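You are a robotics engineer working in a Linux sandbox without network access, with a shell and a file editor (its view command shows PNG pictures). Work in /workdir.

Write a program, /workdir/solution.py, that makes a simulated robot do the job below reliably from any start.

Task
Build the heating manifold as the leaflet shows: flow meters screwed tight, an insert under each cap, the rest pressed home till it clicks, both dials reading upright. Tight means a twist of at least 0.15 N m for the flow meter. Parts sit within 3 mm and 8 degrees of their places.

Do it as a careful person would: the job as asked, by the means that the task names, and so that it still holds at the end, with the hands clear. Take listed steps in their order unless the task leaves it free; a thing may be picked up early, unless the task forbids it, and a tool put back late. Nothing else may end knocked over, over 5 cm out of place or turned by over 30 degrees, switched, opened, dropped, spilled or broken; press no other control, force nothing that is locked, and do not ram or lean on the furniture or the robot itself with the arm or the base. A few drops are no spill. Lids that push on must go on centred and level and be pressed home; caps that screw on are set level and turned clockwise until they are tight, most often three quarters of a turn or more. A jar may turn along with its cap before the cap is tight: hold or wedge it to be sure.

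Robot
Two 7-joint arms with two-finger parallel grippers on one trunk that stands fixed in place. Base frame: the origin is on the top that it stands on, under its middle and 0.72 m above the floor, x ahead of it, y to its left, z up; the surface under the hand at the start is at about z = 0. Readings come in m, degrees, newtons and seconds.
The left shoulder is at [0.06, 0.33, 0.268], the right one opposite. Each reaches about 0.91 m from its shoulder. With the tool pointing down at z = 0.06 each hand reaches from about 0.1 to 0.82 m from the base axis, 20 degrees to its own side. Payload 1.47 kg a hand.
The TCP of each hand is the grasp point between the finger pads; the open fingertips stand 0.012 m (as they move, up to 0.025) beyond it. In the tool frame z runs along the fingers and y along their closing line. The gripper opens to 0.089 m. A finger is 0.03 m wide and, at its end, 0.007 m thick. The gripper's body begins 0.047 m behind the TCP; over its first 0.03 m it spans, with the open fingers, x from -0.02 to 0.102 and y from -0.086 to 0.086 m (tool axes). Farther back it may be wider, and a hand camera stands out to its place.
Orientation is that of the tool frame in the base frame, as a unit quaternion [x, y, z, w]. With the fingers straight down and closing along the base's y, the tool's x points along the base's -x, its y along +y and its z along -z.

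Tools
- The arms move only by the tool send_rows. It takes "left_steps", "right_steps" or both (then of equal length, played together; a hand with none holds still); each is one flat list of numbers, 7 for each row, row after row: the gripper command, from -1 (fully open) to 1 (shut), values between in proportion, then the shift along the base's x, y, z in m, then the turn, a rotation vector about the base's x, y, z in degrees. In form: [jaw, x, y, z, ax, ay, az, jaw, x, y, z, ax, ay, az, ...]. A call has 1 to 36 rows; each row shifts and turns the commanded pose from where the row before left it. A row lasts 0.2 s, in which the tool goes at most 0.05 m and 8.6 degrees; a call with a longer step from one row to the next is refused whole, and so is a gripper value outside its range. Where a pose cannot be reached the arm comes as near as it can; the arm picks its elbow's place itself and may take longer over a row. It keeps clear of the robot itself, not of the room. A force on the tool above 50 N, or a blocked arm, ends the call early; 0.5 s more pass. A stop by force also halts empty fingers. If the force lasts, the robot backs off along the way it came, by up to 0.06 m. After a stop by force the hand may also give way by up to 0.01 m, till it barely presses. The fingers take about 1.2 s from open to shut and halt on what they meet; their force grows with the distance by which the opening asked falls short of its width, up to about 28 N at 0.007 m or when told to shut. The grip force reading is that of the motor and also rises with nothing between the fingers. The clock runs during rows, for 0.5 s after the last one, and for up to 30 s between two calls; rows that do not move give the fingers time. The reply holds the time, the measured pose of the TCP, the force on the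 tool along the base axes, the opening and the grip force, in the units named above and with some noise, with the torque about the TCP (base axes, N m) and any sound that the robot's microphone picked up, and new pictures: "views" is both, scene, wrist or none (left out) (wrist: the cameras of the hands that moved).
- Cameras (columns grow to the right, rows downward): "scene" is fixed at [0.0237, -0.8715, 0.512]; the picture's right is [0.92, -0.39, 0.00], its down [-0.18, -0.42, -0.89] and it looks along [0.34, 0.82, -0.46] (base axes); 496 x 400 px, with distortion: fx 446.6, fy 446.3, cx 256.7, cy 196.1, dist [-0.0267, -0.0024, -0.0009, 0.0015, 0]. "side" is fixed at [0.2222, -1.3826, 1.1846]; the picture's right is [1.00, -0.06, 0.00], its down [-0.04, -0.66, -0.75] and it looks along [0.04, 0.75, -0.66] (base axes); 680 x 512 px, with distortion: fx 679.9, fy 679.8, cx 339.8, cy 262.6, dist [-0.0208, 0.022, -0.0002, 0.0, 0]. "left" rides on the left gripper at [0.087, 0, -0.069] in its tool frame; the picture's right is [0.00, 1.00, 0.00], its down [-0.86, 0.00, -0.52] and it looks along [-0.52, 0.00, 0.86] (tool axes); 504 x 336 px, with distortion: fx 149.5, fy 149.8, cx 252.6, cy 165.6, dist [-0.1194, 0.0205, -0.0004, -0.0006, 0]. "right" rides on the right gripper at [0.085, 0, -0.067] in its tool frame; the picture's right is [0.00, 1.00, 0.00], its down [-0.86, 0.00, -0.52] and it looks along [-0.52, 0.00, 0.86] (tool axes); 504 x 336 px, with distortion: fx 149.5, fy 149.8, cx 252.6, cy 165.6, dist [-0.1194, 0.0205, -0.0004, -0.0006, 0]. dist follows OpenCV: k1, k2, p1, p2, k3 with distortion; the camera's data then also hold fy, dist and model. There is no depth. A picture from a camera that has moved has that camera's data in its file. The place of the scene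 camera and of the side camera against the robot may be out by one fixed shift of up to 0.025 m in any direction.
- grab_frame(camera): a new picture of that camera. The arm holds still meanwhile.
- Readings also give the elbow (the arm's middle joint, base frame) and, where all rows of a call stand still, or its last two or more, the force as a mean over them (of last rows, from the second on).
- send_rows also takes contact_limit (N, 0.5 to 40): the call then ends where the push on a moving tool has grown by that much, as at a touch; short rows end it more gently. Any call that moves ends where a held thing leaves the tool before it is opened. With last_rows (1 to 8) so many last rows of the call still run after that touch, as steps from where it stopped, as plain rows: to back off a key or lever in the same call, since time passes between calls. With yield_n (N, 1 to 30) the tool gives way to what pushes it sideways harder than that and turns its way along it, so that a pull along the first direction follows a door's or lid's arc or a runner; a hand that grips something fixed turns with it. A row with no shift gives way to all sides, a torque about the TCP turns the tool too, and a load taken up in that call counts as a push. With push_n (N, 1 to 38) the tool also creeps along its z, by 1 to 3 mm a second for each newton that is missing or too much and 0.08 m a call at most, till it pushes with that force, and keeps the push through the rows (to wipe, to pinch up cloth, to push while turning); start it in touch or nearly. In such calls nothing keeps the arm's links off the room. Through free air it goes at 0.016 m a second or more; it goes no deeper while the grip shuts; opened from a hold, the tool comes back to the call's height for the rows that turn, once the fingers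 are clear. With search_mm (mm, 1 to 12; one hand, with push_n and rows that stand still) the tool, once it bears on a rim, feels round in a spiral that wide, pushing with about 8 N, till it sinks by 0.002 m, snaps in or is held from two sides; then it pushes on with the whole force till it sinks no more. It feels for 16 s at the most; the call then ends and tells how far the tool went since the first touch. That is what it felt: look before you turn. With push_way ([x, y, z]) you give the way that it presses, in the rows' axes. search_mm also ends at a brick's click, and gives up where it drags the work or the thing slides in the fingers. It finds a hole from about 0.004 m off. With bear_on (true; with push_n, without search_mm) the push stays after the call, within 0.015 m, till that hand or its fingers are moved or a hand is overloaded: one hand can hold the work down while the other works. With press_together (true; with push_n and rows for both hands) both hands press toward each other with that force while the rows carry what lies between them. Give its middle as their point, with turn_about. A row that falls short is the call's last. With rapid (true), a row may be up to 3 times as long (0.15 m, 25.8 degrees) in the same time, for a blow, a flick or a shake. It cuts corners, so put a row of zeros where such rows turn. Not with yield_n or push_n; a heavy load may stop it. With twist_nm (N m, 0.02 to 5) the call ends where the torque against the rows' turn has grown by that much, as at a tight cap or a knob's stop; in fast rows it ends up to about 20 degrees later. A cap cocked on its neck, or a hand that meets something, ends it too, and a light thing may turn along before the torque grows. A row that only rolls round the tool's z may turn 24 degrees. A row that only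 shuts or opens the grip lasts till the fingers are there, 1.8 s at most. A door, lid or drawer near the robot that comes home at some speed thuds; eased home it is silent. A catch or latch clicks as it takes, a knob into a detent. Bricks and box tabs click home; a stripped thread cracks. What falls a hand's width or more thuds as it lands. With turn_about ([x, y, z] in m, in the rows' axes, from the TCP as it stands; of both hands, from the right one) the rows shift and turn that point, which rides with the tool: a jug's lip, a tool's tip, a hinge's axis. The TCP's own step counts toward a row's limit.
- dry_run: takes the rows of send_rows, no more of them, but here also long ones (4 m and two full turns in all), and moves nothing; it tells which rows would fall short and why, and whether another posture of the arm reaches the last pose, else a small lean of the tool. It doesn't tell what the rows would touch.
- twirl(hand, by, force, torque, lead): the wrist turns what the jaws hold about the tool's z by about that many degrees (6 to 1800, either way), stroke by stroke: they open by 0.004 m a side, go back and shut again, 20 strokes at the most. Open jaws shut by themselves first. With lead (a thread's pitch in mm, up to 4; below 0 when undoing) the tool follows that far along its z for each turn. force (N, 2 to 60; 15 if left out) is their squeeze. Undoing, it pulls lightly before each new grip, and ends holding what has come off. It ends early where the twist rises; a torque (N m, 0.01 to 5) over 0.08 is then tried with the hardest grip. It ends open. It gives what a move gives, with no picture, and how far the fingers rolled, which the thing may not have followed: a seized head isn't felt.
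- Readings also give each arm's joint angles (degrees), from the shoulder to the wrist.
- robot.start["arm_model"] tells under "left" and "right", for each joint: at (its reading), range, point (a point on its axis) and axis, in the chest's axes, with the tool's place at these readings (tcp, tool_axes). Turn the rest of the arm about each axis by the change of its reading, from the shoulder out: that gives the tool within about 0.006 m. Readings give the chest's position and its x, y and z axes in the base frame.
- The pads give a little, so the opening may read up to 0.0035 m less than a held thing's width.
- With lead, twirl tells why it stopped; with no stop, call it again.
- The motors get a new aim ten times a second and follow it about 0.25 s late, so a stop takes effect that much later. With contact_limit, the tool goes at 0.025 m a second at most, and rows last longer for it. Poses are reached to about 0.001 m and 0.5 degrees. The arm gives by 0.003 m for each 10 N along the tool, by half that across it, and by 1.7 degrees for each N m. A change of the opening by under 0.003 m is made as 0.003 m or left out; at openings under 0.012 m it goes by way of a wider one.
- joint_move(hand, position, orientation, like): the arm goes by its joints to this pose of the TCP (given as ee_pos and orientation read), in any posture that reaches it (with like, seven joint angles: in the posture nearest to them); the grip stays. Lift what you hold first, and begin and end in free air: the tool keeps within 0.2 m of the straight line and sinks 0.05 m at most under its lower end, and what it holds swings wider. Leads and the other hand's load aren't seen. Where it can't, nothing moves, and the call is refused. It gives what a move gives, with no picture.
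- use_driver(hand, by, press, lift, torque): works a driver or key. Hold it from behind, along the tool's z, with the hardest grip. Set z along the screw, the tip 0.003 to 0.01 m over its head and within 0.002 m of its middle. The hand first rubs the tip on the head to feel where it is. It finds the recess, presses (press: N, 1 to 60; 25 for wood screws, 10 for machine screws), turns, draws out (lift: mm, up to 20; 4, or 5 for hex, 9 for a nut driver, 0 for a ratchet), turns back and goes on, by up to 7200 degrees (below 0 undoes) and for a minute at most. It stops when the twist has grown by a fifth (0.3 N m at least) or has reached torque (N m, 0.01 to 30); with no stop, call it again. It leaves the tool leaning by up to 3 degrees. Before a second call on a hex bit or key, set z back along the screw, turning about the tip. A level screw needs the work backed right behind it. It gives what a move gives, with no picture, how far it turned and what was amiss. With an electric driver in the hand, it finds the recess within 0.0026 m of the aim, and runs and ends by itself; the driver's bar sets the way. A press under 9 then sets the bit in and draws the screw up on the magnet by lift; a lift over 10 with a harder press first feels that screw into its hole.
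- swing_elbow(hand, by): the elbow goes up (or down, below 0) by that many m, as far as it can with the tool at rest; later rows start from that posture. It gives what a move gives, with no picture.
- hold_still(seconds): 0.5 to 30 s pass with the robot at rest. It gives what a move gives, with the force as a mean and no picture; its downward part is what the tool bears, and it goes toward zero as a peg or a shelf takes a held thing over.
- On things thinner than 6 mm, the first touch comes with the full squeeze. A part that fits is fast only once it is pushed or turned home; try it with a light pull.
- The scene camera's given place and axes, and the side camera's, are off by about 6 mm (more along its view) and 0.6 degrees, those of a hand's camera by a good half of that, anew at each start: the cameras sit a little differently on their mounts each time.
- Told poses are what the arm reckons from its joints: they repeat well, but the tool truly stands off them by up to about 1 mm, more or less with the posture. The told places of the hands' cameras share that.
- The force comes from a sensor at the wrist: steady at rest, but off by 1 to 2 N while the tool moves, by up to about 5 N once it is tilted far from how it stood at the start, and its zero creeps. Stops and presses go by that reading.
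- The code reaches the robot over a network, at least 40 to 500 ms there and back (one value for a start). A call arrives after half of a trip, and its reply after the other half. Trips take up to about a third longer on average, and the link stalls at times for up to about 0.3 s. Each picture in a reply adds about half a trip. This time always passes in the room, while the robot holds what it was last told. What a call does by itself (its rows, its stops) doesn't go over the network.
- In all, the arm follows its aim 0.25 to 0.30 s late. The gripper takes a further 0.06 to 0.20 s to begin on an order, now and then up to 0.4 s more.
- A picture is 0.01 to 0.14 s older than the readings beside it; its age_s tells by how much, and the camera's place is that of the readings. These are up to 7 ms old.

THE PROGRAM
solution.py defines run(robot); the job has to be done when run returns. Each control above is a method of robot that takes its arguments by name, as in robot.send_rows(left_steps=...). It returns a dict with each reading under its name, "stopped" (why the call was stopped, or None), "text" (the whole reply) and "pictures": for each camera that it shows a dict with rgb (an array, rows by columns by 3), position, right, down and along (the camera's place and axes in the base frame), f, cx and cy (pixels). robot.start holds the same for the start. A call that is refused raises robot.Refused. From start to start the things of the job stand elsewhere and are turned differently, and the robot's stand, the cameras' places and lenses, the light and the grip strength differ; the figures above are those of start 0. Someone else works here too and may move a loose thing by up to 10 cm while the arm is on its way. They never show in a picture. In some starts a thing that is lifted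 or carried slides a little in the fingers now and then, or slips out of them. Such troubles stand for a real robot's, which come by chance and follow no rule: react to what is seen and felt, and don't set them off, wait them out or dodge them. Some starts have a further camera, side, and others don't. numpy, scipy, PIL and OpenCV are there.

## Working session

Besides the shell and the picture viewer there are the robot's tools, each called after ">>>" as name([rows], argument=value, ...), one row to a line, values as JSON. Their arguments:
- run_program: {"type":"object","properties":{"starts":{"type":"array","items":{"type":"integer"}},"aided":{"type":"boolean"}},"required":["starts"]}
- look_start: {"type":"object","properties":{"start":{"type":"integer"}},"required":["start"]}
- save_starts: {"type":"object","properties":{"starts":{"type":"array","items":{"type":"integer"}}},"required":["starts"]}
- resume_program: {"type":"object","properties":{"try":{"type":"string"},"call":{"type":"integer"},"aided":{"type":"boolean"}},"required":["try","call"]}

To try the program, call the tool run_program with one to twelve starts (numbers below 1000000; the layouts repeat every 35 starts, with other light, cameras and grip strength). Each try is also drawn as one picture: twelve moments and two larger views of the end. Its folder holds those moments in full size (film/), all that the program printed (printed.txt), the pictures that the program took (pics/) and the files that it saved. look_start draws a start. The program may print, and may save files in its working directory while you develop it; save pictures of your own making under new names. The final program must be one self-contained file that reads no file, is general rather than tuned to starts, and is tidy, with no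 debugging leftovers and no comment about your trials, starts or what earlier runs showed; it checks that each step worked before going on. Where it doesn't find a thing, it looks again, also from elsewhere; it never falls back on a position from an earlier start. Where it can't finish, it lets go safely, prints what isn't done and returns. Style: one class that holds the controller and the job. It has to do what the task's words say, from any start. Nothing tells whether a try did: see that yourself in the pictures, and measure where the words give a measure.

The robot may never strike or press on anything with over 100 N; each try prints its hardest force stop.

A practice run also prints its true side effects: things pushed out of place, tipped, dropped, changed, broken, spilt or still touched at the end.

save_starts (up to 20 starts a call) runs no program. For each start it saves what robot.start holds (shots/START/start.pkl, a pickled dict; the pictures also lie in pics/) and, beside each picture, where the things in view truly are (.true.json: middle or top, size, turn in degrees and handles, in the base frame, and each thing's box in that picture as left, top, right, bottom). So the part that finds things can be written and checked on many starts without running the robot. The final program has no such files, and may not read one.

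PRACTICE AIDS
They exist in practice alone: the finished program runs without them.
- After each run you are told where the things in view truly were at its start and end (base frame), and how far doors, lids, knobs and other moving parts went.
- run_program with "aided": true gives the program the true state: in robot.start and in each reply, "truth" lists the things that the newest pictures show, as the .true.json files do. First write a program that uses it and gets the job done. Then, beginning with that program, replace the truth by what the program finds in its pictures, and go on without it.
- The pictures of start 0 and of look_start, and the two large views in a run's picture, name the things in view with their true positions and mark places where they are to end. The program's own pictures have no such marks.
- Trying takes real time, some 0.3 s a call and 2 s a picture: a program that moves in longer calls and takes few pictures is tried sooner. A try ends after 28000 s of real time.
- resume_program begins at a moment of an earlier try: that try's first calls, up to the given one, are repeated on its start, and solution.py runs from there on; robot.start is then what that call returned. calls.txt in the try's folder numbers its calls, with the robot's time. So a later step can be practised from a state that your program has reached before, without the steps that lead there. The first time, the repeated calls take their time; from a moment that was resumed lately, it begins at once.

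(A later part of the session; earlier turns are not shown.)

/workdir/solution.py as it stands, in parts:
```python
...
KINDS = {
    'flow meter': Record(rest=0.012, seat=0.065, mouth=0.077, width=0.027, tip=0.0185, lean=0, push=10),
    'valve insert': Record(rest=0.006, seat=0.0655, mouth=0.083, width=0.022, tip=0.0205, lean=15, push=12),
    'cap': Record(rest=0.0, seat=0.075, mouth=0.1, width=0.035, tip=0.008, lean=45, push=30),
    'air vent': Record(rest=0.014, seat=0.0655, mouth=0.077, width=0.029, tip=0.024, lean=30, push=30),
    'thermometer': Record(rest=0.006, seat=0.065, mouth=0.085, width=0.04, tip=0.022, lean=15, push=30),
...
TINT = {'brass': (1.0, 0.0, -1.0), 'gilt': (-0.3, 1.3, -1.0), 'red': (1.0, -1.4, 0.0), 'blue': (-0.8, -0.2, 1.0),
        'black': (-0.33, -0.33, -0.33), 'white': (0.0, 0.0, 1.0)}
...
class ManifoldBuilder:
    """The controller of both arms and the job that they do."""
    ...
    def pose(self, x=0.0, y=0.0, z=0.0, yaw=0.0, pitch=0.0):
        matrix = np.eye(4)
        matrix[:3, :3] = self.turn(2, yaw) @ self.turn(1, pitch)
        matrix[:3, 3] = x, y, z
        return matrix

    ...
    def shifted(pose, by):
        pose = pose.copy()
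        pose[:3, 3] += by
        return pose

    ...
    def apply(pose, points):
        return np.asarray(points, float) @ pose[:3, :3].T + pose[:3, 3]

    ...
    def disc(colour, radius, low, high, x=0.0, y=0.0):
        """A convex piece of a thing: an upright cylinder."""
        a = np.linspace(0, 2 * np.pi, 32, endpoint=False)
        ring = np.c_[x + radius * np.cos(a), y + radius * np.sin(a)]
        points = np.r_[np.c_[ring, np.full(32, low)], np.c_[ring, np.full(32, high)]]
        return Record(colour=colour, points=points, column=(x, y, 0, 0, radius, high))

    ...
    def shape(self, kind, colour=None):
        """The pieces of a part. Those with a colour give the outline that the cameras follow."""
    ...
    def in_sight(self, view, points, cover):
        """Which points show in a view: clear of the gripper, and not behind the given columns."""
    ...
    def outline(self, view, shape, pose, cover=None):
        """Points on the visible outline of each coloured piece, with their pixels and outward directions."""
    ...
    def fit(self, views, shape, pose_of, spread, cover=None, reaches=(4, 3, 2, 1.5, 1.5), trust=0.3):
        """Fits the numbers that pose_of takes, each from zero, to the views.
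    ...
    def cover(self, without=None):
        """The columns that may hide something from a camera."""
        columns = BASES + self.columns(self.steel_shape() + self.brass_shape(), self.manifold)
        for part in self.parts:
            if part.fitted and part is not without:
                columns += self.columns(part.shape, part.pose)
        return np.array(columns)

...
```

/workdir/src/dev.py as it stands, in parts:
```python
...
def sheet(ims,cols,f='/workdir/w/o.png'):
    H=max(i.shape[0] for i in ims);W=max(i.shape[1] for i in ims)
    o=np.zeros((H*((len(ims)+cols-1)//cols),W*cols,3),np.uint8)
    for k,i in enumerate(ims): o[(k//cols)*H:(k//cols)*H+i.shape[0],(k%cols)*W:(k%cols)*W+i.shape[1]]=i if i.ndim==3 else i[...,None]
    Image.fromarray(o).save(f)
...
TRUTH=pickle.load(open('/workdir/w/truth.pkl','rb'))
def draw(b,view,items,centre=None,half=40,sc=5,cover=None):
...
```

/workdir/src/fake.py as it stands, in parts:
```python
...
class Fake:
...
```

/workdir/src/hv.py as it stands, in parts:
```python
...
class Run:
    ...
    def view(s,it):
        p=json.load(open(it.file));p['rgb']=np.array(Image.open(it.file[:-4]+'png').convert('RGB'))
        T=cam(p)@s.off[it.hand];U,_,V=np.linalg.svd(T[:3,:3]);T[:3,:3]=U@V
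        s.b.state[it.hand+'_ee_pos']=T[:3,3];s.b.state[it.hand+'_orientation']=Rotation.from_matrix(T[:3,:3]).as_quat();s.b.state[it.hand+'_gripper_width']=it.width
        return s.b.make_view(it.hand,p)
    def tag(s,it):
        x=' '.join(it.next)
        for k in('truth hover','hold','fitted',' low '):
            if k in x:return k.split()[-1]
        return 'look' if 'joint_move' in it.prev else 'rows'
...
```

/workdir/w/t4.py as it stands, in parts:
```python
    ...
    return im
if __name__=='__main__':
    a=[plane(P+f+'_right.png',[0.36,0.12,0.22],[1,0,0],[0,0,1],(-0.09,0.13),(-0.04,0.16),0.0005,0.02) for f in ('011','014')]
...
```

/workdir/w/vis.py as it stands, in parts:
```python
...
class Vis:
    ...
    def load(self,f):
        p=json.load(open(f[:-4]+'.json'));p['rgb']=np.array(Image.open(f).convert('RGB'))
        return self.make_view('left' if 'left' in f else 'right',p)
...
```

```bash
cd /workdir/runs; for r in 013_start10 013_start3 013_start26; do echo $r; grep  ' hold \|truth held' $r/log.txt | cut -d' ' -f2- | paste - - | sed 's/truth held//' | cut -c1-150; done
```

```text
013_start10
hold [ 1.8  1.  -1.2 -0.4] 0.95 19	 flow meter err [ 0.6  1.8 -0.3] yaw -135.1 -120.0 tilt 0
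hold [-0.2  0.8 -1.   0.2] 1.0 19	 flow meter err [0.0251 0.8374 0.1046] yaw -134.6 -120.0 tilt 0
hold [ 0.5234  0.8841 -0.7828  0.3488] 1.0 18	 flow meter err [-0.3139  0.7004  0.0006] yaw -134.8 -119.0 tilt 0
hold [ 0.  -1.6  0.9  0.6] 0.89 19	 flow meter err [ 1.4 -0.4  0.3] yaw -120.4 -106.0 tilt 1
hold [-2.  -2.6 -0.  -0.8] 0.48 27	 valve insert err [-0.1 -1.7 -0.6] yaw -240.4 134.0 tilt 0
hold [-0.3892  0.5999  0.5558  0.2279] 0.59 17	 valve insert err [-0.2  1.   0.4] yaw -150.0 -136.0 tilt 0
hold [-1.3  0.7  1.7  0.2] 0.7 20	 valve insert err [-0.0544  0.2672 -0.2029] yaw -194.8 179.0 tilt 0
hold [-0.6  0.9  0.8 -2.6] 1.0 33	 blue valve cap err [-0.1784  0.5558  0.4002] yaw -90.0 -102.0 tilt 0
hold [-1.1 -0.1  0.6 -0.9] 0.87 31	 blue valve cap err [0.3122 0.5171 0.299 ] yaw -60.0 -77.0 tilt 0
hold [-0.3  0.2 -0.1 -2.2] 0.83 30	 blue valve cap err [0.4 1.3 0. ] yaw -90.0 -107.0 tilt 0
hold [-1.6  0.8  0.8 -2.7] 0.97 34	 blue valve cap err [ 0.7011  0.1281 -0.2807] yaw -195.0 -174.0 tilt 0
hold [-2.2 -1.3  0.8  2.3] 0.87 46	 air vent err [2.4 0.9 0.6] yaw -29.7 -15.0 tilt 0
hold [-0.7 -2.2 -2.9 -5.4] 0.7 53	 air vent err [ 1.1 -2.4 -0.3] yaw -104.9 -90.0 tilt 1
hold [-3.2 -1.2  0.   1.3] 0.67 45	 air vent err [ 2.   2.2 -0.6] yaw -30.0 -14.0 tilt 0
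hold [-1.1  1.4  1.6 -0.3] 0.99 87	 red thermometer err [ 1.2  1.2 -0.2] yaw -89.9 -92.0 tilt 0
hold [-5.6 -2.2  4.5 -1. ] 0.77 84	 red thermometer err [-130.3    1.4   39.6] yaw -90.0 -91.0 tilt 0
hold [-5.6 -1.4  3.7 -1.9] 0.95 84	 red thermometer err [-130.     2.    40.2] yaw -89.9 -91.0 tilt 0
013_start3
hold [ 1.5  0.4 -0.3  0.8] 1.0 19	 flow meter err [-1.5 -1.1 -0.1] yaw -180.2 -173.0 tilt 0
hold [ 0.5382  0.7807 -0.3315  0.5699] 1.0 18	 flow meter err [-0.0813 -0.4379 -0.6009] yaw -179.7 -173.0 tilt 0
hold [ 0.6327  0.6585 -0.8684 -0.1246] 0.89 19	 flow meter err [-0.9791  0.113  -0.2   ] yaw -150.2 -143.0 tilt 0
hold [ 1.2  0.7 -0.8  0.6] 1.0 16	 flow meter err [-0.192  -0.8256  0.3008] yaw -150.3 -144.0 tilt 0
hold [ 0.7682  0.2632 -0.251  -0.7689] 0.52 21	 valve insert err [-0.1402  0.1942  0.1002] yaw -195.1 172.0 tilt 0
hold [-0.1  1.5  3.7  0.9] 0.68 19	 valve insert err [-1.6  1.7  0.2] yaw -164.9 -158.0 tilt 0
hold [-1.3  1.5  3.9  1.2] 0.65 20	 valve insert err [-1.4  0.9 -0.4] yaw -180.2 -174.0 tilt 0
hold [-1.7  1.8  3.8  1.7] 0.76 21	 valve insert err [-1.2 -0.2  0.4] yaw -150.0 -143.0 tilt 0
hold [-0.8  1.2  1.  -1.9] 0.91 32	 blue valve cap err [ 0.8391 -0.0423 -0.0977] yaw -74.9 -73.0 tilt 0
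hold [-1.   1.4  0.9 -2.7] 0.97 31	 blue valve cap err [ 1.2 -1.6 -0.3] yaw -75.1 -42.0 tilt 0
hold [-0.5  1.2  1.4 -3.9] 1.0 31	 blue valve cap err [ 0.1 -1.5  0.4] yaw -30.1 -1.0 tilt 0
hold [-1.  -1.2  2.  -3.2] 0.81 32	 blue valve cap err [ 0.7855 -0.2461  0.1033] yaw -60.5 -65.0 tilt 0
hold [ 0.4 -0.5 -0.3  2.3] 0.74 50	 air vent err [ 0.6022  0.6242 -0.0004] yaw -75.5 -85.0 tilt 0
hold [0.4 0.  0.2 2.8] 0.86 49	 air vent err [-0.0469  0.6714  0.499 ] yaw -44.8 -54.0 tilt 0
hold [-3.2  1.2  3.3 -1.5] 0.99 84	 red thermometer err [ 0.6456 -0.2102  0.0004] yaw -89.9 -86.0 tilt 0
hold [-2.9  1.   1.4 -3.2] 0.56 81	 red thermometer err [-130.8    0.7   39.6] yaw -90.2 -92.0 tilt 0
013_start26
hold [-0.8  1.2  0.7 -0.1] 0.94 18	 flow meter err [-0.6842 -0.659   0.2033] yaw -74.8 -113.0 tilt 0
hold [ 2.1 -0.5 -2.8  0.1] 0.83 18	 flow meter err [-0.1942  0.0346 -0.0977] yaw -135.3 -172.0 tilt 0
hold [1.6 0.2 1.8 1.3] 0.84 19	 flow meter err [ 0.1 -0.4  2.6] yaw -120.2 -154.0 tilt 0
hold [-1.3 -0.9  0.1  0.9] 1.0 20	 flow meter err [-0.7885  0.4805 -0.6999] yaw -135.1 -172.0 tilt 0
hold [-1.2 -1.4  3.4  0.3] 0.68 22	 valve insert err [-1.5 -1.6  0.7] yaw -134.8 -172.0 tilt 0
hold [-1.6 -0.6  3.2  1.5] 0.67 21	 valve insert err [-0.5571 -0.9561 -0.2888] yaw -135.0 -172.0 tilt 0
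hold [-1.   0.3  0.7  0.1] 0.7 23	 valve insert err [ 1.4 -0.3  0.3] yaw -119.8 -156.0 tilt 0
hold [-2.  -1.7  1.2 -0.6] 0.45 22	 valve insert err [0.9223 0.1311 0.7076] yaw -135.3 -172.0 tilt 0
hold [-0.7 -0.6  0.7 -2.4] 0.73 30	 blue valve cap err [-1.3  0.4 -0.2] yaw -59.8 -51.0 tilt 0
hold [-1.3 -0.8  1.7 -2.5] 1.0 33	 blue valve cap err [-0.1535  0.9462  0.1998] yaw -45.0 -41.0 tilt 0
hold [-0.3079  0.2995 -0.4583 -0.5689] 0.78 32	 blue valve cap err [-1.4 -1.6 -0.3] yaw -0.0 31.0 tilt 0
hold [-2.7  1.8  2.4 -3.1] 1.0 34	 blue valve cap err [-0.7 -1.5  0.7] yaw -60.4 -50.0 tilt 0
hold [-1.2 -1.   1.5 -0.7] 0.61 51	 air vent err [-1.1  0.1  0.1] yaw -30.0 -25.0 tilt 0
hold [-2.8 -0.7  1.   1.4] 0.77 47	 air vent err [ 0.6083 -0.1164 -0.5998] yaw -44.5 -39.0 tilt 0
hold [-3.7 -0.9  5.3 -1.2] 0.97 86	 red thermometer err [-0.5  0.2  2. ] yaw -89.8 -83.0 tilt 0
hold [-2.9 -0.5  3.5 -0.7] 1.0 84	 red thermometer err [-130.6    0.6   39.8] yaw -89.9 -91.0 tilt 0
hold [-1.8 -0.8  2.1 -0.3] 0.97 33	 red handle err [ 0.   1.2 -0.1] yaw -89.7 -89.0 tilt 0
hold [-1.5 -0.5  1.   0.5] 0.95 37	 red handle err [-130.6    0.4   31.1] yaw -89.9 -90.0 tilt 0
```

```bash
cd /workdir/src; cat > mkset.py <<'E'
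from hv import *
# views before the inserts / vents are touched, with the true poses of those in sight
data=[]
for name in sys.argv[1:]:
    r=Run(name);b=r.b;taken=[]
    for it in r.items:
        if any(' hold ' in m for m in it.next): taken.append(it.part)
        v=r.view(it);v.rgb=v.rgb.astype(np.float16)
        things=[]
        for t in TRUTH[r.n%35]:
            kind=[k for k in KINDS if k in t['name']][0]
            col='red' if 'red' in t['name'] or kind=='flow meter' else 'blue' if 'blue' in t['name'] else None
            p=b.pose(*t['centre'][:2],KINDS[kind].rest,t['yaw']+90)
            if any(np.linalg.norm(p[:2,3]-q[:2])<.015 for q in taken): continue
            if np.linalg.norm(p[:3,3]-v.position)<.33 and b.in_sight(v,b.apply(p,np.concatenate([s.points for s in b.shape(kind,col)])),b.cover()).mean()>.5: things.append((kind,col,p))
        if things: data.append(Record(name=name,k=it.k,view=v,things=things,mount=b.mount,manifold=b.manifold))
pickle.dump(data,open('/workdir/w/set.pkl','wb'));print(len(data))
E
python3 mkset.py 013_start10 013_start26 013_start3 013_start0; cat > t6.py <<'E'
from hv import *
import solution
data=pickle.load(open('/workdir/w/set.pkl','rb'))
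b=ManifoldBuilder(Fake(0));disc=b.disc
TINT['gold']=TINT['gilt']
def edges(self, view, shape, pose, reach, cover):
    steps = np.arange(-reach - 1, reach + 1.01, 0.5)
    rows = [np.zeros((0, 8))]
    for colour, points, at, out in self.outline(view, shape, pose, cover):
        line = (at[:, None] + out[:, None] * steps[:, None]).astype(np.float32)
        rgb = cv2.remap(view.rgb, line[..., 0], line[..., 1], cv2.INTER_LINEAR, borderMode=cv2.BORDER_REPLICATE)
        level = rgb.max(2) + 15
        by_hue = colour == 'gilt' or reach > 2 and colour not in ('black', 'white','gold','grey')
        raw=rgb @ TINT[colour] if colour!='grey' else rgb[...,2]*GB-np.ptp(rgb,axis=2)*GP
        value = 100 * raw / (level if by_hue else level.mean(1, keepdims=True))
        fall = value[:, :-4] - value[:, 4:]
        k = np.clip(fall.argmax(1), 1, fall.shape[1] - 2)
        before, peak, after = (fall[np.arange(len(k)), k + d] for d in (-1, 0, 1))
        shift = steps[k + 2] + 0.25 * np.clip((after - before) / (2 * peak - before - after + 1e-6), -1, 1)
        weight = (peak >= np.maximum(before, after)) * (peak > 5) * np.clip(peak / 15, 0, 1)
        rows.append(np.c_[points, at + out * shift[:, None], out, weight])
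    return np.concatenate(rows)
ManifoldBuilder.edges=edges
GB,GP=.5,1.5
def test(kind,variants):
  rng=np.random.default_rng(0)
  for nm,sh in variants.items():
    R=[]
    for d in data:
        b.mount,b.manifold=d.mount,d.manifold;v=Record(**vars(d.view));v.rgb=v.rgb.astype(np.float32);cov=b.cover()
        for k,c,p in d.things:
            if k!=kind: continue
            dist=np.linalg.norm(p[:3,3]-v.position)
            if dist>.3: continue
            g=b.shifted(p,np.r_[rng.normal(0,.0015,2),0])
            try: n,share,cnt=b.fit([v],sh,lambda n:g@b.pose(n[0],n[1],0),(.004,.004),cov)
            except Exception as e: continue
            if cnt<12: continue
            e=(g@b.pose(n[0],n[1],0)-p)[:2,3];u=(p[:3,3]-v.position)[:2];u/=np.linalg.norm(u)
            R.append((dist,share,cnt,e@u*1000,np.linalg.norm(e)*1000))
    R=np.array(R)
    for lo,hi in((0,.135),(.135,.2),(.2,.3)):
        S=R[(R[:,0]>lo)&(R[:,0]<=hi)]
        print(nm,lo,len(S),'share pct',np.percentile(S[:,1],[3,10,50]).round(2),'count',np.percentile(S[:,2],[10,50]),'radial bias',np.median(S[:,3]).round(2),'sd',S[:,3].std().round(2),'err',np.percentile(S[:,4],[50,90,100]).round(1))
if __name__=='__main__':
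  test('valve insert',{'now':b.shape('valve insert'),
   'top':[disc('gold',.0105,.0288,.029),disc(None,.002,.029,.035)],
   'top10':[disc('gold',.010,.0288,.029),disc(None,.002,.029,.035)],
   'both':[disc('gold',.0105,.0288,.029),disc('gilt',.0105,.018,.0288),disc(None,.002,.029,.035)]})
  test('air vent',{'now':b.shape('air vent'),
   'grey':[disc('grey', 0.014, 0.0475, 0.048), disc('black', 0.0047, 0.048, 0.056)],
   'knob':[disc('black', 0.0047, 0.049, 0.057)]})
E
python3 t6.py
```

```text
312
now 0 19 share pct [0.55 0.61 0.8 ] count [45.2 56. ] radial bias 0.24 sd 0.98 err [1.1 2.4 2.7]
now 0.135 166 share pct [0.38 0.54 0.84] count [30.5 35. ] radial bias 0.54 sd 1.79 err [1.6 4.  6.9]
now 0.2 107 share pct [0.47 0.56 0.83] count [18. 26.] radial bias 0.58 sd 1.25 err [1.5 3.4 6.7]
top 0 19 share pct [0.54 0.6  0.75] count [41.6 49. ] radial bias -0.13 sd 0.9 err [0.7 2.  2.6]
top 0.135 166 share pct [0.45 0.52 0.77] count [25. 29.] radial bias -0.94 sd 1.57 err [1.7 3.2 6.5]
top 0.2 105 share pct [0.4  0.5  0.74] count [15. 21.] radial bias -1.82 sd 1.7 err [2.2 5.1 6.7]
top10 0 19 share pct [0.31 0.41 0.49] count [40. 50.] radial bias 0.27 sd 1.26 err [1.3 2.4 3.6]
top10 0.135 167 share pct [0.41 0.46 0.62] count [24. 27.] radial bias -0.73 sd 1.89 err [1.7 4.3 6.3]
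top10 0.2 105 share pct [0.22 0.39 0.63] count [15. 19.] radial bias -1.69 sd 1.85 err [2.3 4.9 7.4]
both 0 19 share pct [0.39 0.58 0.79] count [54.8 73. ] radial bias -0.06 sd 1.24 err [1.1 2.  4.4]
both 0.135 166 share pct [0.49 0.58 0.77] count [39.  45.5] radial bias 0.0 sd 1.63 err [1.5 3.5 6.4]
both 0.2 109 share pct [0.41 0.5  0.69] count [23. 33.] radial bias 0.34 sd 1.51 err [1.4 4.3 6.1]
now 0 2 share pct [0.66 0.66 0.69] count [100.7 103.5] radial bias -0.12 sd 0.46 err [1.6 1.8 1.8]
now 0.135 32 share pct [0.5  0.59 0.79] count [54.1 64.5] radial bias -0.46 sd 1.16 err [1.5 2.5 3.6]
now 0.2 20 share pct [0.55 0.74 0.98] count [32.9 43.5] radial bias -0.37 sd 0.65 err [1.1 1.8 2.1]
grey 0 2 share pct [0.83 0.84 0.89] count [100.7 103.5] radial bias -0.09 sd 0.48 err [1.6 1.8 1.9]
grey 0.135 32 share pct [0.49 0.57 0.83] count [54.1 64.5] radial bias -0.51 sd 1.15 err [1.4 2.3 3.3]
grey 0.2 20 share pct [0.53 0.74 0.98] count [32.9 43.5] radial bias -0.63 sd 0.76 err [1.1 1.8 2.8]
knob 0 2 share pct [1. 1. 1.] count [41.7 44.5] radial bias -0.82 sd 0.55 err [1.9 1.9 1.9]
knob 0.135 32 share pct [0.32 0.9  1.  ] count [17.  23.5] radial bias -1.06 sd 1.07 err [1.8 2.6 5. ]
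knob 0.2 19 share pct [0.7  0.95 1.  ] count [12. 15.] radial bias -0.61 sd 0.97 err [1.1 2.  3.7]
```

```bash
cd /workdir/src; cat > t7.py <<'E'
from t6 import *
sh=[disc('gold',.0105,.0288,.029),disc('gilt',.0105,.018,.0288),disc(None,.002,.029,.035)]
out=[]
for d in data:
    b.mount,b.manifold=d.mount,d.manifold;v=Record(**vars(d.view));v.rgb=v.rgb.astype(np.float32);cov=b.cover()
    if any(k=='flow meter' for k,c,p in d.things): continue
    for k,c,p in d.things:
        dist=np.linalg.norm(p[:3,3]-v.position)
        if k!='valve insert' or dist>.21 or dist<.135: continue
        n,share,cnt=b.fit([v],sh,lambda n:p@b.pose(n[0],n[1],0),(.004,.004),cov)
        out.append((np.hypot(*n)*1000,share,d,v,p,n))
out.sort(key=lambda o:-o[0]-6*(1-o[1]));print(len(out),np.round([o[0] for o in out],1))
ims=[]
for e,share,d,v,p,n in out[:30]:
    b.mount,b.manifold=d.mount,d.manifold
    im=draw(b,v,[(sh,p@b.pose(*n))],b.apply(p,(0,0,.024)),20,5);cv2.putText(im,f'{d.name[9:]} {d.k} {e:.1f} {share:.2f}',(3,14),0,.5,(255,255,255));ims.append(im)
sheet(ims,6)
E
python3 t7.py
```

```text
147 [5.  4.9 4.4 4.1 4.8 4.6 4.5 6.4 4.1 5.9 4.3 3.3 4.3 4.2 2.8 5.5 4.1 4.8 4.  2.1 5.1 2.1 3.9 2.8 5.1 4.8 5.1 2.8 2.5 2.  3.3 3.1 2.1 2.6 2.3 2.4 2.1 2.  2.4 2.4 2.4 2.5
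 1.9 2.5 1.8 1.9 2.9 1.7 2.  1.1 1.3 1.4 1.7 2.4 1.5 1.3 1.9 2.2 1.5 0.7 1.3 1.8 1.1 1.8 2.1 2.2 2.2 1.2 2.  2.1 1.8 1.3 1.9 2.1 0.6 0.9 1.8 1.3 1.5 2.2 1.8 1.8 1.7 1.5
 1.9 2.4 1.8 1.4 1.5 1.9 1.7 1.1 0.5 1.7 0.9 1.4 1.  1.1 1.7 1.  1.3 0.3 1.4 1.4 2.3 1.1 0.7 1.5 2.  0.7 1.4 2.2 0.9 0.9 1.  1.1 1.9 2.2 1.2 0.8 1.1 1.  1.9 0.5 1.3 1.
 0.9 1.1 1.  0.5 0.2 1.  0.8 1.  0.4 0.6 0.9 0.9 0.7 0.9 1.1 0.3 0.9 0.8 0.4 0.6 0.2]
```

View /workdir/w/o.png

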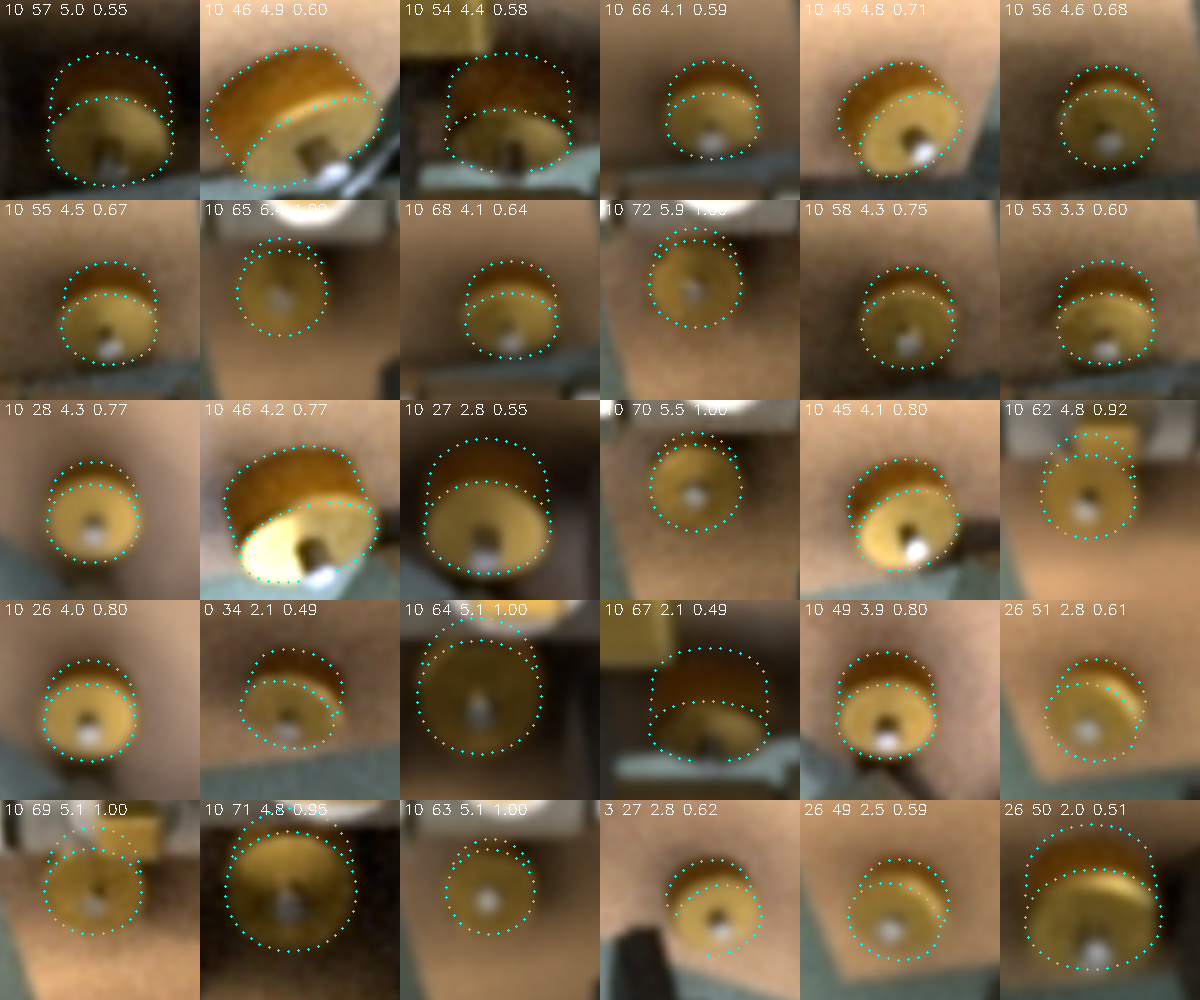

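```bash
cd /workdir/runs; grep -v ' dry ' 013_start10/log.txt | sed 's/np.float64//g; s/array//g' | cut -c1-230 | awk '$1>723 && $1<839' | grep -v 'view\|truth'; grep -v ' dry ' 013_start10/log.txt | awk '$1>30 && $1<530' | grep -A7 ' low \[' | grep 'send_rows\|low' | cut -c1-150
```

```text
723.9     send_rows l [0.2593 0.0327 0.1685] [ 51  -7   5 133   2  67  10]  F [0.6, -0.2, 0.3] w 0.0309 
723.9 fitted None
723.9 JOB valve insert None
723.9 plan left valve insert [0.2923 0.2116 0.006 ] (180, -15, -0.009) 121 [ 21.8 -16.3  -0.  153.4   7.7  57.1  16.5]
727.3     send_rows l [0.2594 0.0326 0.1685] [ 51  -7   5 133   2  67  10]  F [0.5, -0.1, 0.0] w 0.0336 
729.0     joint_move l [0.306  0.2124 0.1107] [ 21 -17   0 154   7  57  17] 1.0 F [0.4, -0.1, 0.0] w 0.0336 
729.0 new handle red [ 0.3448 -0.0438  0.    ] 0.68 22
734.8     send_rows l [0.3035 0.2102 0.0532] [ 22  -7   1 156   8  45  16]  F [0.5, -0.1, 0.2] w 0.0336 
737.0     send_rows l [0.305  0.2116 0.1113] [ 21 -17   1 153   7  58  18]  F [0.5, -0.2, -0.1] w 0.0336 
737.0 plan left valve insert [0.2907 0.2116 0.006 ] (180, 0, -0.009) 148 [ 26.1 -29.7  -0.  166.5  -1.   43.2  27. ]
739.9     send_rows l [0.305  0.2116 0.111 ] [ 21 -17   1 153   7  58  18]  F [0.7, -0.3, 0.0] w 0.0336 
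741.2     joint_move l [0.2994 0.2116 0.1065] [ 26 -30   0 166   0  44  26] 1.0 F [0.5, -0.4, 0.1] w 0.0336 
747.1     send_rows l [0.3017 0.2116 0.0523] [ 26 -18   0 169   0  28  26]  F [0.9, -0.2, 0.4] w 0.0336 
749.2     send_rows l [0.3007 0.212  0.1063] [ 26 -30   0 166   0  43  26]  F [0.6, 0.0, 0.0] w 0.0336 
749.2 plan right valve insert [0.2922 0.212  0.006 ] (180, 0, -0.009) 145 [66.  30.9  0.  95.5  0.  53.7 66. ]
754.8     joint_move l [0.2459 0.3301 0.6289] [  0 -19   0  59   0 140   0] 1.0 F [0.7, -0.4, 0.1] w 0.0336 
755.8     send_rows r [ 0.2463 -0.329   0.6284] [  0 -19   0  59   0 141   0]  F [-0.1, -0.2, -0.1] w 0.0336 
758.2     joint_move r [ 0.3687 -0.1293  0.5216] [ 31  -9   2  76   0 113  33] 2.0 F [-0.3, -0.1, 0.0] w 0.0336 
761.1     joint_move r [0.3015 0.2113 0.107 ] [66 30  0 96  0 54 66] 0.0 F [-0.2, 0.0, 0.0] w 0.0336 
766.8     send_rows r [0.3026 0.2129 0.0515] [66 36  0 96  0 48 65]  F [0.0, 0.3, -0.2] w 0.0336 
768.9     send_rows r [0.3029 0.2128 0.1073] [66 31  0 95  0 54 66]  F [-0.4, -0.3, -0.3] w 0.0336 
768.9 plan right valve insert [0.2934 0.2123 0.006 ] (0, 0, 0.009) 131 [  66.    31.     0.    95.2   -0.1   53.7 -114. ]
772.0     send_rows r [0.3029 0.2129 0.1074] [66 31  0 95  0 54 66]  F [-0.5, -0.3, -0.2] w 0.0336 
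776.5     joint_move r [0.3027 0.2121 0.1075] [  65   31    1   95    0   54 -114] 1.0 F [-0.5, 0.0, -0.1] w 0.0336 
776.5 plan right valve insert [0.2934 0.2123 0.006 ] (0, 15, 0.009) 147 [  60.7   36.8    0.    84.7   14.7   66.7 -126. ]
780.4     send_rows r [0.3028 0.2121 0.1075] [  65   31    1   95    0   54 -114]  F [-0.5, 0.0, -0.1] w 0.0336 
781.8     joint_move r [0.308  0.212  0.1106] [  59   37    3   84   12   67 -124] 3.0 F [-0.6, -0.1, 0.5] w 0.0336 
787.8     send_rows r [0.306  0.2093 0.0552] [  58   41    4   88   12   60 -126]  F [-0.6, 0.1, 0.5] w 0.0336 
787.8 low [-1.3  0.9 -0.3] 0.8 20 -0.0
789.7     send_rows r [0.3079 0.2097 0.0589] [  58   40    4   88   12   60 -126]  F [-0.2, 0.0, 5.1] w 0.0048 
791.8     send_rows r [0.3079 0.2095 0.0588] [  58   40    4   88   12   60 -126]  F [-0.7, -0.1, 0.5] w 0.0339 
794.3     send_rows r [0.3047 0.2092 0.1065] [  58   36    5   86   11   66 -124]  F [-0.7, -0.2, 0.4] w 0.0339 
794.3 plan right valve insert [0.2928 0.2075 0.006 ] (180, -15, -0.009) 171 [60.8 35.9  0.  86.2 14.3 66.  54. ]
797.6     send_rows r [0.3048 0.2091 0.1065] [  58   36    5   86   11   66 -124]  F [-0.7, -0.3, 0.4] w 0.0339 
802.1     joint_move r [0.3063 0.2082 0.1097] [61 36 -1 86 15 66 54] 1.0 F [-0.9, -0.4, 0.3] w 0.0339 
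808.1     send_rows r [0.3053 0.2097 0.0546] [61 41  0 88 16 60 52]  F [-1.0, -0.2, 0.8] w 0.0339 
810.4     send_rows r [0.306  0.2109 0.1103] [61 37  0 85 14 67 54]  F [-0.5, 0.1, 0.3] w 0.0339 
810.4 plan left valve insert [0.2923 0.2103 0.006 ] (0, 0, 0.009) 184 [  26.2  -29.2   -0.   166.1   -0.8   43.  -153. ]
814.0     joint_move r [0.3078 0.2116 0.1742] [60 33  0 80 15 75 56] 0.0 F [-0.8, 0.0, 0.6] w 0.0339 
816.5     joint_move r [ 0.2456 -0.33    0.6284] [  1 -20   0  59   0 140   0] 1.0 F [-0.5, -0.1, -0.3] w 0.0339 
817.5     send_rows l [0.2461 0.33   0.6287] [  0 -19   0  59   0 141   0]  F [0.6, -0.1, -0.1] w 0.0336 
821.4     joint_move l [0.3015 0.2102 0.1076] [  28  -30   -2  166   -2   44 -152] 2.0 F [0.6, 0.0, 0.2] w 0.0336 
821.4 plan left valve insert [0.2923 0.2103 0.006 ] (0, 15, 0.009) 173 [  22.   -16.2   -0.   153.4    6.2   56.9 -162. ]
824.7     send_rows l [0.3016 0.2102 0.1077] [  28  -30   -2  166   -2   44 -152]  F [0.6, -0.1, 0.2] w 0.0336 
825.9     joint_move l [0.3059 0.2097 0.1105] [  23  -17   -1  153    6   57 -162] 1.0 F [0.6, 0.0, 0.1] w 0.0336 
832.1     send_rows l [0.3058 0.211  0.0546] [  23   -7   -1  156    8   45 -164]  F [0.6, -0.2, 0.0] w 0.0336 
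832.1 low [-1.5  1.1 -0.4] 0.75 20 -0.0
834.3     send_rows l [0.3087 0.2104 0.0584] [  23   -7   -1  155    8   46 -164]  F [0.8, -0.9, 9.3] w 0.0048 
836.3     send_rows l [0.3086 0.2106 0.0584] [  23   -7   -1  155    8   46 -164]  F [0.6, -0.2, 0.4] w 0.0339 
838.1     send_rows l [0.3028 0.2117 0.1068] [  23  -17   -1  154    6   57 -162]  F [0.7, -0.3, 0.2] w 0.0339 
838.1 JOB cap blue
51.5 low [ 0.0352  0.6553 -0.    ] 0.66 50 -0.0
51.5 truth low flow meter err [-1.3  0.7  0. ] yaw -90.0 -75.0 tilt 0
53.6     send_rows l [0.3389 0.2831 0.0554] [ 10 -15  -1 167  -1  29 -50]  F [0.0, -0.1, -0.3] w 0.0267 
55.4     send_rows l [0.3394 0.2828 0.0981] [ 10 -24  -1 164  -1  40 -50]  F [-0.1, 0.1, -1.2] w 0.0267 
55.4 place flow meter [ 0.3881 -0.0744  0.065 ] 2 [ 51.   15.1  -0.  113.3  -0.   51.4 -54. ]
165.4 low [-0.4663  0.6465  0.    ] 0.8 50 -0.0
165.4 truth low flow meter err [-1.5  0.7  0. ] yaw -90.0 -75.0 tilt 0
167.3     send_rows l [0.3254 0.3362 0.056 ] [ -1 -19   0 170  -1  30 -30]  F [0.4, -0.4, -0.1] w 0.0267 
169.1     send_rows l [0.3256 0.336  0.0978] [ -1 -29   0 167  -1  41 -30]  F [0.3, -0.2, -0.7] w 0.0267 
169.1 place flow meter [ 0.388  -0.0194  0.065 ] 2 [ 47.2   8.   -0.  122.7  -1.3  49.3 -27. ]
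302.1 low [-0.5315  0.2581  0.    ] 0.86 50 -0.0
302.1 truth low flow meter err [-0.5745  0.4446  0.    ] yaw -90.0 -75.0 tilt 0
304.1     send_rows l [0.3116 0.3885 0.0557] [-12 -21  -1 171  -1  30 -27]  F [0.5, 0.4, 0.1] w 0.0267 
305.9     send_rows l [0.3112 0.3882 0.0976] [-12 -31  -1 169  -1  42 -27]  F [0.4, -0.1, -0.8] w 0.0267 
305.9 place flow meter [0.388  0.0356 0.065 ] 2 [ 42.1   1.6  -0.  130.8   0.1  47.8 -18. ]
437.7 low [-0.27    0.3292  0.    ] 0.93 46 -0.0
437.7 truth low flow meter err [ 1.3 -2.1  0. ] yaw -90.0 -75.0 tilt 0
439.9     send_rows r [0.3468 0.2271 0.056 ] [  60   41    4   87   -3   52 -116]  F [-0.3, 1.8, 0.6] w 0.0267 
441.9     send_rows r [0.3407 0.2266 0.1172] [  60   36    5   85   -3   59 -115]  F [-0.4, 0.0, -1.0] w 0.0267 
441.9 place flow meter [0.3879 0.0906 0.065 ] 2 [ 52.9  17.    0.  110.4   0.8  52.3 -97.5]
```

```bash
cd /workdir/src; cat > t8.py <<'E'
from hv import *
r=Run(sys.argv[1]);ims=[]
for k in map(int,sys.argv[2:]):
    it=r.items[k];im=np.array(Image.open(it.file[:-4]+'png').convert('RGB'))[:250,60:444]
    im=np.clip(im*min(2,120/np.median(im[:200])),0,255).astype(np.uint8).copy()
    cv2.putText(im,f'{k} {it.clock} {it.hand} {r.tag(it)}',(3,14),0,.5,(255,255,0));ims.append(im)
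sheet(ims,3)
E
python3 - <<'E'
from hv import *
r=Run('013_start10')
print([(it.k,it.clock) for it in r.items if 723<it.clock<839])
E
python3 t8.py 013_start10 53 54 57 63 64 71
```

```text
[(52, 723.9), (53, 729.0), (54, 734.8), (55, 737.0), (56, 741.2), (57, 747.1), (58, 749.2), (59, 761.1), (60, 766.8), (61, 768.9), (62, 776.5), (63, 781.8), (64, 787.8), (65, 794.3), (66, 802.1), (67, 808.1), (68, 810.4), (69, 821.4), (70, 825.9), (71, 832.1), (72, 838.1)]
```

View /workdir/w/o.png

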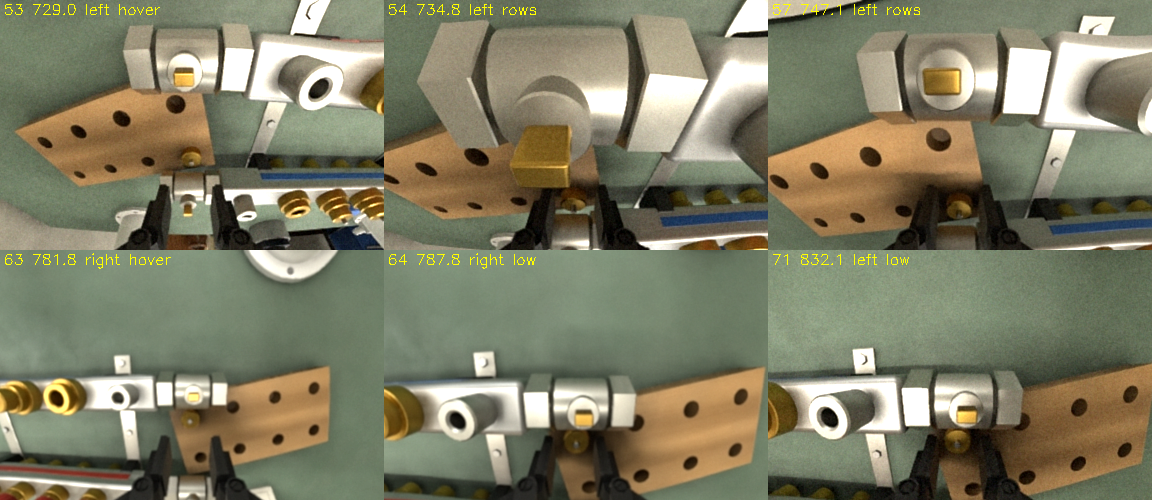

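```bash
cd /workdir/runs; grep -v ' dry ' 013_start0/log.txt | sed 's/np.float64//g; s/array//g' | cut -c1-200 | awk '$1>430 && $1<552' | grep -v 'view\|truth'; grep -h twirl 013_start{10,3,26}/log.txt | sed 's/the twist at the wrist rose to the torque asked for/TIGHT/' | cut -c1-170
```

```text
430.6     send_rows l [0.2818 0.3921 0.0978] [-14 -40  -2 174  -2  46 -14]  F [0.3, 0.3, -0.7] w 0.0264 
430.6 place flow meter [0.3884 0.0407 0.065 ] 2 [ 41.6   0.6  -0.  132.   -0.6  47.1 -18. ]
432.5     joint_move l [0.346  0.2677 0.1998] [ 14 -35  -1 153  -1  62 -16] 0.0 F [0.1, -0.2, -1.0] w 0.0264 
435.2     joint_move l [0.3882 0.0416 0.1412] [ 38   0   4 132  -1  48 -18] 4.0 F [-0.1, 0.3, -0.6] w 0.0264 
435.2 hold [-0.9782 -0.0096 -0.6065  0.4495] 1.0 17
438.5     send_rows l [0.3872 0.0403 0.1236] [ 38   2   4 133  -1  45 -18]  F [0.0, 0.3, -0.5] w 0.0264 
456.7     send_rows l [0.3886 0.04   0.1135] [ 36   3   5 134   1  42 -19]  F [1.8, 2.1, 7.8] w 0.0264 {'the left tool went since the first touch': [0.0002, 0.0003, 0.0]}
456.7 pressed [ 0.5 -2.1  5. ] None
458.5     send_rows l [0.3882 0.0402 0.1134] [ 36   3   5 134   1  42 -19]  F [0.2, 0.3, 0.2] w 0.0355 
459.8     send_rows l [0.3866 0.0394 0.1086] [ 36   4   5 133   0  43 -18]  F [0.1, 0.2, -0.1] w 0.0355 
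526.7     twirl l [0.3886 0.0403 0.1042] [  16    6   25  133   -3   42 -156]  F [0.1, 0.4, 0.0] w 0.0392 {'fingers rolled': 1040.0, 'strokes': 7}
550.3     twirl l [0.3886 0.0404 0.1038] [ 25   5  16 133  -2  42  26]  F [0.2, 0.4, -0.2] w 0.0397 {'stopped': 'the twist at the wrist rose to the torque asked for', 'fingers rolled': 40.0, 'strokes'
551.9     send_rows l [0.3881 0.0407 0.1594] [ 25  -1  16 130   1  51  24]  F [0.4, 0.5, -0.3] w 0.0397 
551.9 fitted (([-0.7781,  0.3782,  0.    ]), (0.9444444444444444), 36, (-59.90219956557544))
551.9 JOB valve insert None
130.6     twirl l [ 0.3876 -0.0747  0.1088] [  12   24   43  114  -22   51 -149]  F [0.4, 0.1, 0.0] w 0.0405 {'fingers rolled': 1010.0, 'strokes': 7}
154.2     twirl l [ 0.3878 -0.0745  0.1091] [ 32  19  20 114  -9  48  -3]  F [0.6, -0.1, -0.4] w 0.0405 {'stopped': 'TIGHT', 'fingers rolled': 58.0, 'strokes': 3}
260.9     twirl l [ 0.3879 -0.0201  0.1021] [  11   15   37  124  -13   44 -150]  F [0.3, 0.0, -0.2] w 0.0396 {'fingers rolled': 1030.0, 'strokes': 7}
291.4     twirl l [ 0.388  -0.0206  0.1016] [ 23  14  25 124  -9  44 -30]  F [0.3, -0.1, -0.3] w 0.0399 {'stopped': 'TIGHT', 'fingers rolled': 33.0, 'strokes': 4}
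384.7     twirl l [0.3876 0.0353 0.1081] [  18    5   25  133   -4   42 -146]  F [0.4, 0.1, -0.2] w 0.0405 {'fingers rolled': 1030.0, 'strokes': 7}
407.6     twirl l [0.3879 0.0352 0.1076] [ 26   5  16 134  -3  41  41]  F [0.3, 0.0, 0.1] w 0.0396 {'stopped': 'TIGHT', 'fingers rolled': 41.0, 'strokes': 2}
526.7     twirl r [0.3882 0.0897 0.1087] [ 62  20 -10 112   4  48  31]  F [0.0, 0.1, -0.3] w 0.0405 {'stopped': 'TIGHT', 'fingers rolled': 1064.0, 'strokes': 8}
124.9     twirl l [0.3884 0.1247 0.109 ] [  26   -4    6  143    1   42 -154]  F [0.0, -0.2, 0.1] w 0.0405 {'fingers rolled': 950.0, 'strokes': 6}
158.4     twirl l [0.3875 0.1251 0.108 ] [ 18  -4  14 143   2  42   5]  F [0.0, 0.0, 0.4] w 0.0405 {'stopped': 'TIGHT', 'fingers rolled': 132.0, 'strokes': 4}
263.9     twirl l [0.3882 0.1796 0.1041] [  28   -8   -3  148   -1   41 -161]  F [-0.2, -0.3, 0.5] w 0.0394 {'fingers rolled': 1040.0, 'strokes': 7}
286.5     twirl l [0.3881 0.1797 0.1035] [ 12  -8  13 148   3  41  34]  F [-0.3, -0.2, 0.1] w 0.0401 {'stopped': 'TIGHT', 'fingers rolled': 30.0, 'strokes': 2}
409.5     twirl l [0.3872 0.2351 0.1048] [ 35 -13 -19 152  -6  41   2]  F [0.3, -0.2, 0.2] w 0.0394 {'stopped': 'TIGHT', 'fingers rolled': 1058.0, 'strokes': 9}
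497.2     twirl l [0.3879 0.29   0.1098] [  63  -27  -58  153  -31   48 -175]  F [0.2, 0.1, 0.2] w 0.0405 {'fingers rolled': 1060.0, 'strokes': 7}
518.7     twirl l [0.388  0.2898 0.1093] [ 32 -17 -26 154 -10  42 -31]  F [0.3, -0.3, -0.1] w 0.0394 {'stopped': 'TIGHT', 'fingers rolled': 10.0, 'strokes': 2}
135.6     twirl l [ 0.3883 -0.2745  0.11  ] [  43   57   36   58  -31   73 -155]  F [0.9, 0.3, -0.4] w 0.0405 {'fingers rolled': 1070.0, 'strokes': 7}
156.6     twirl l [ 0.3883 -0.2748  0.1096] [56 53  9 58 -7 69  4]  F [0.8, 0.5, -0.3] w 0.0395 {'stopped': 'TIGHT', 'fingers rolled': 2.0, 'strokes': 2}
266.2     twirl r [ 0.3882 -0.2203  0.1057] [ -8 -13  27 152  10  40 157]  F [-0.4, 0.2, 0.6] w 0.0405 {'fingers rolled': 1090.0, 'strokes': 7}
286.8     twirl r [ 0.388  -0.2204  0.1053] [ 12 -12   6 152   2  40 -10]  F [-0.7, 0.1, -0.1] w 0.0395 {'stopped': 'TIGHT', 'fingers rolled': 1.0, 'strokes': 2}
386.7     twirl r [ 0.3877 -0.1646  0.1116] [  7  -9  20 148   4  41  97]  F [-1.0, 0.2, 0.1] w 0.0405 {'stopped': 'TIGHT', 'fingers rolled': 1040.0, 'strokes': 8}
472.3     twirl r [ 0.3883 -0.1104  0.109 ] [ 18  -3  16 142   2  42 147]  F [-0.7, 0.7, -0.2] w 0.0395 {'fingers rolled': 940.0, 'strokes': 6}
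497.3     twirl r [ 0.3879 -0.1101  0.1081] [ 19  -3  14 142   2  41  59]  F [-1.0, 0.7, -0.2] w 0.0405 {'stopped': 'TIGHT', 'fingers rolled': 134.0, 'strokes': 3}
```

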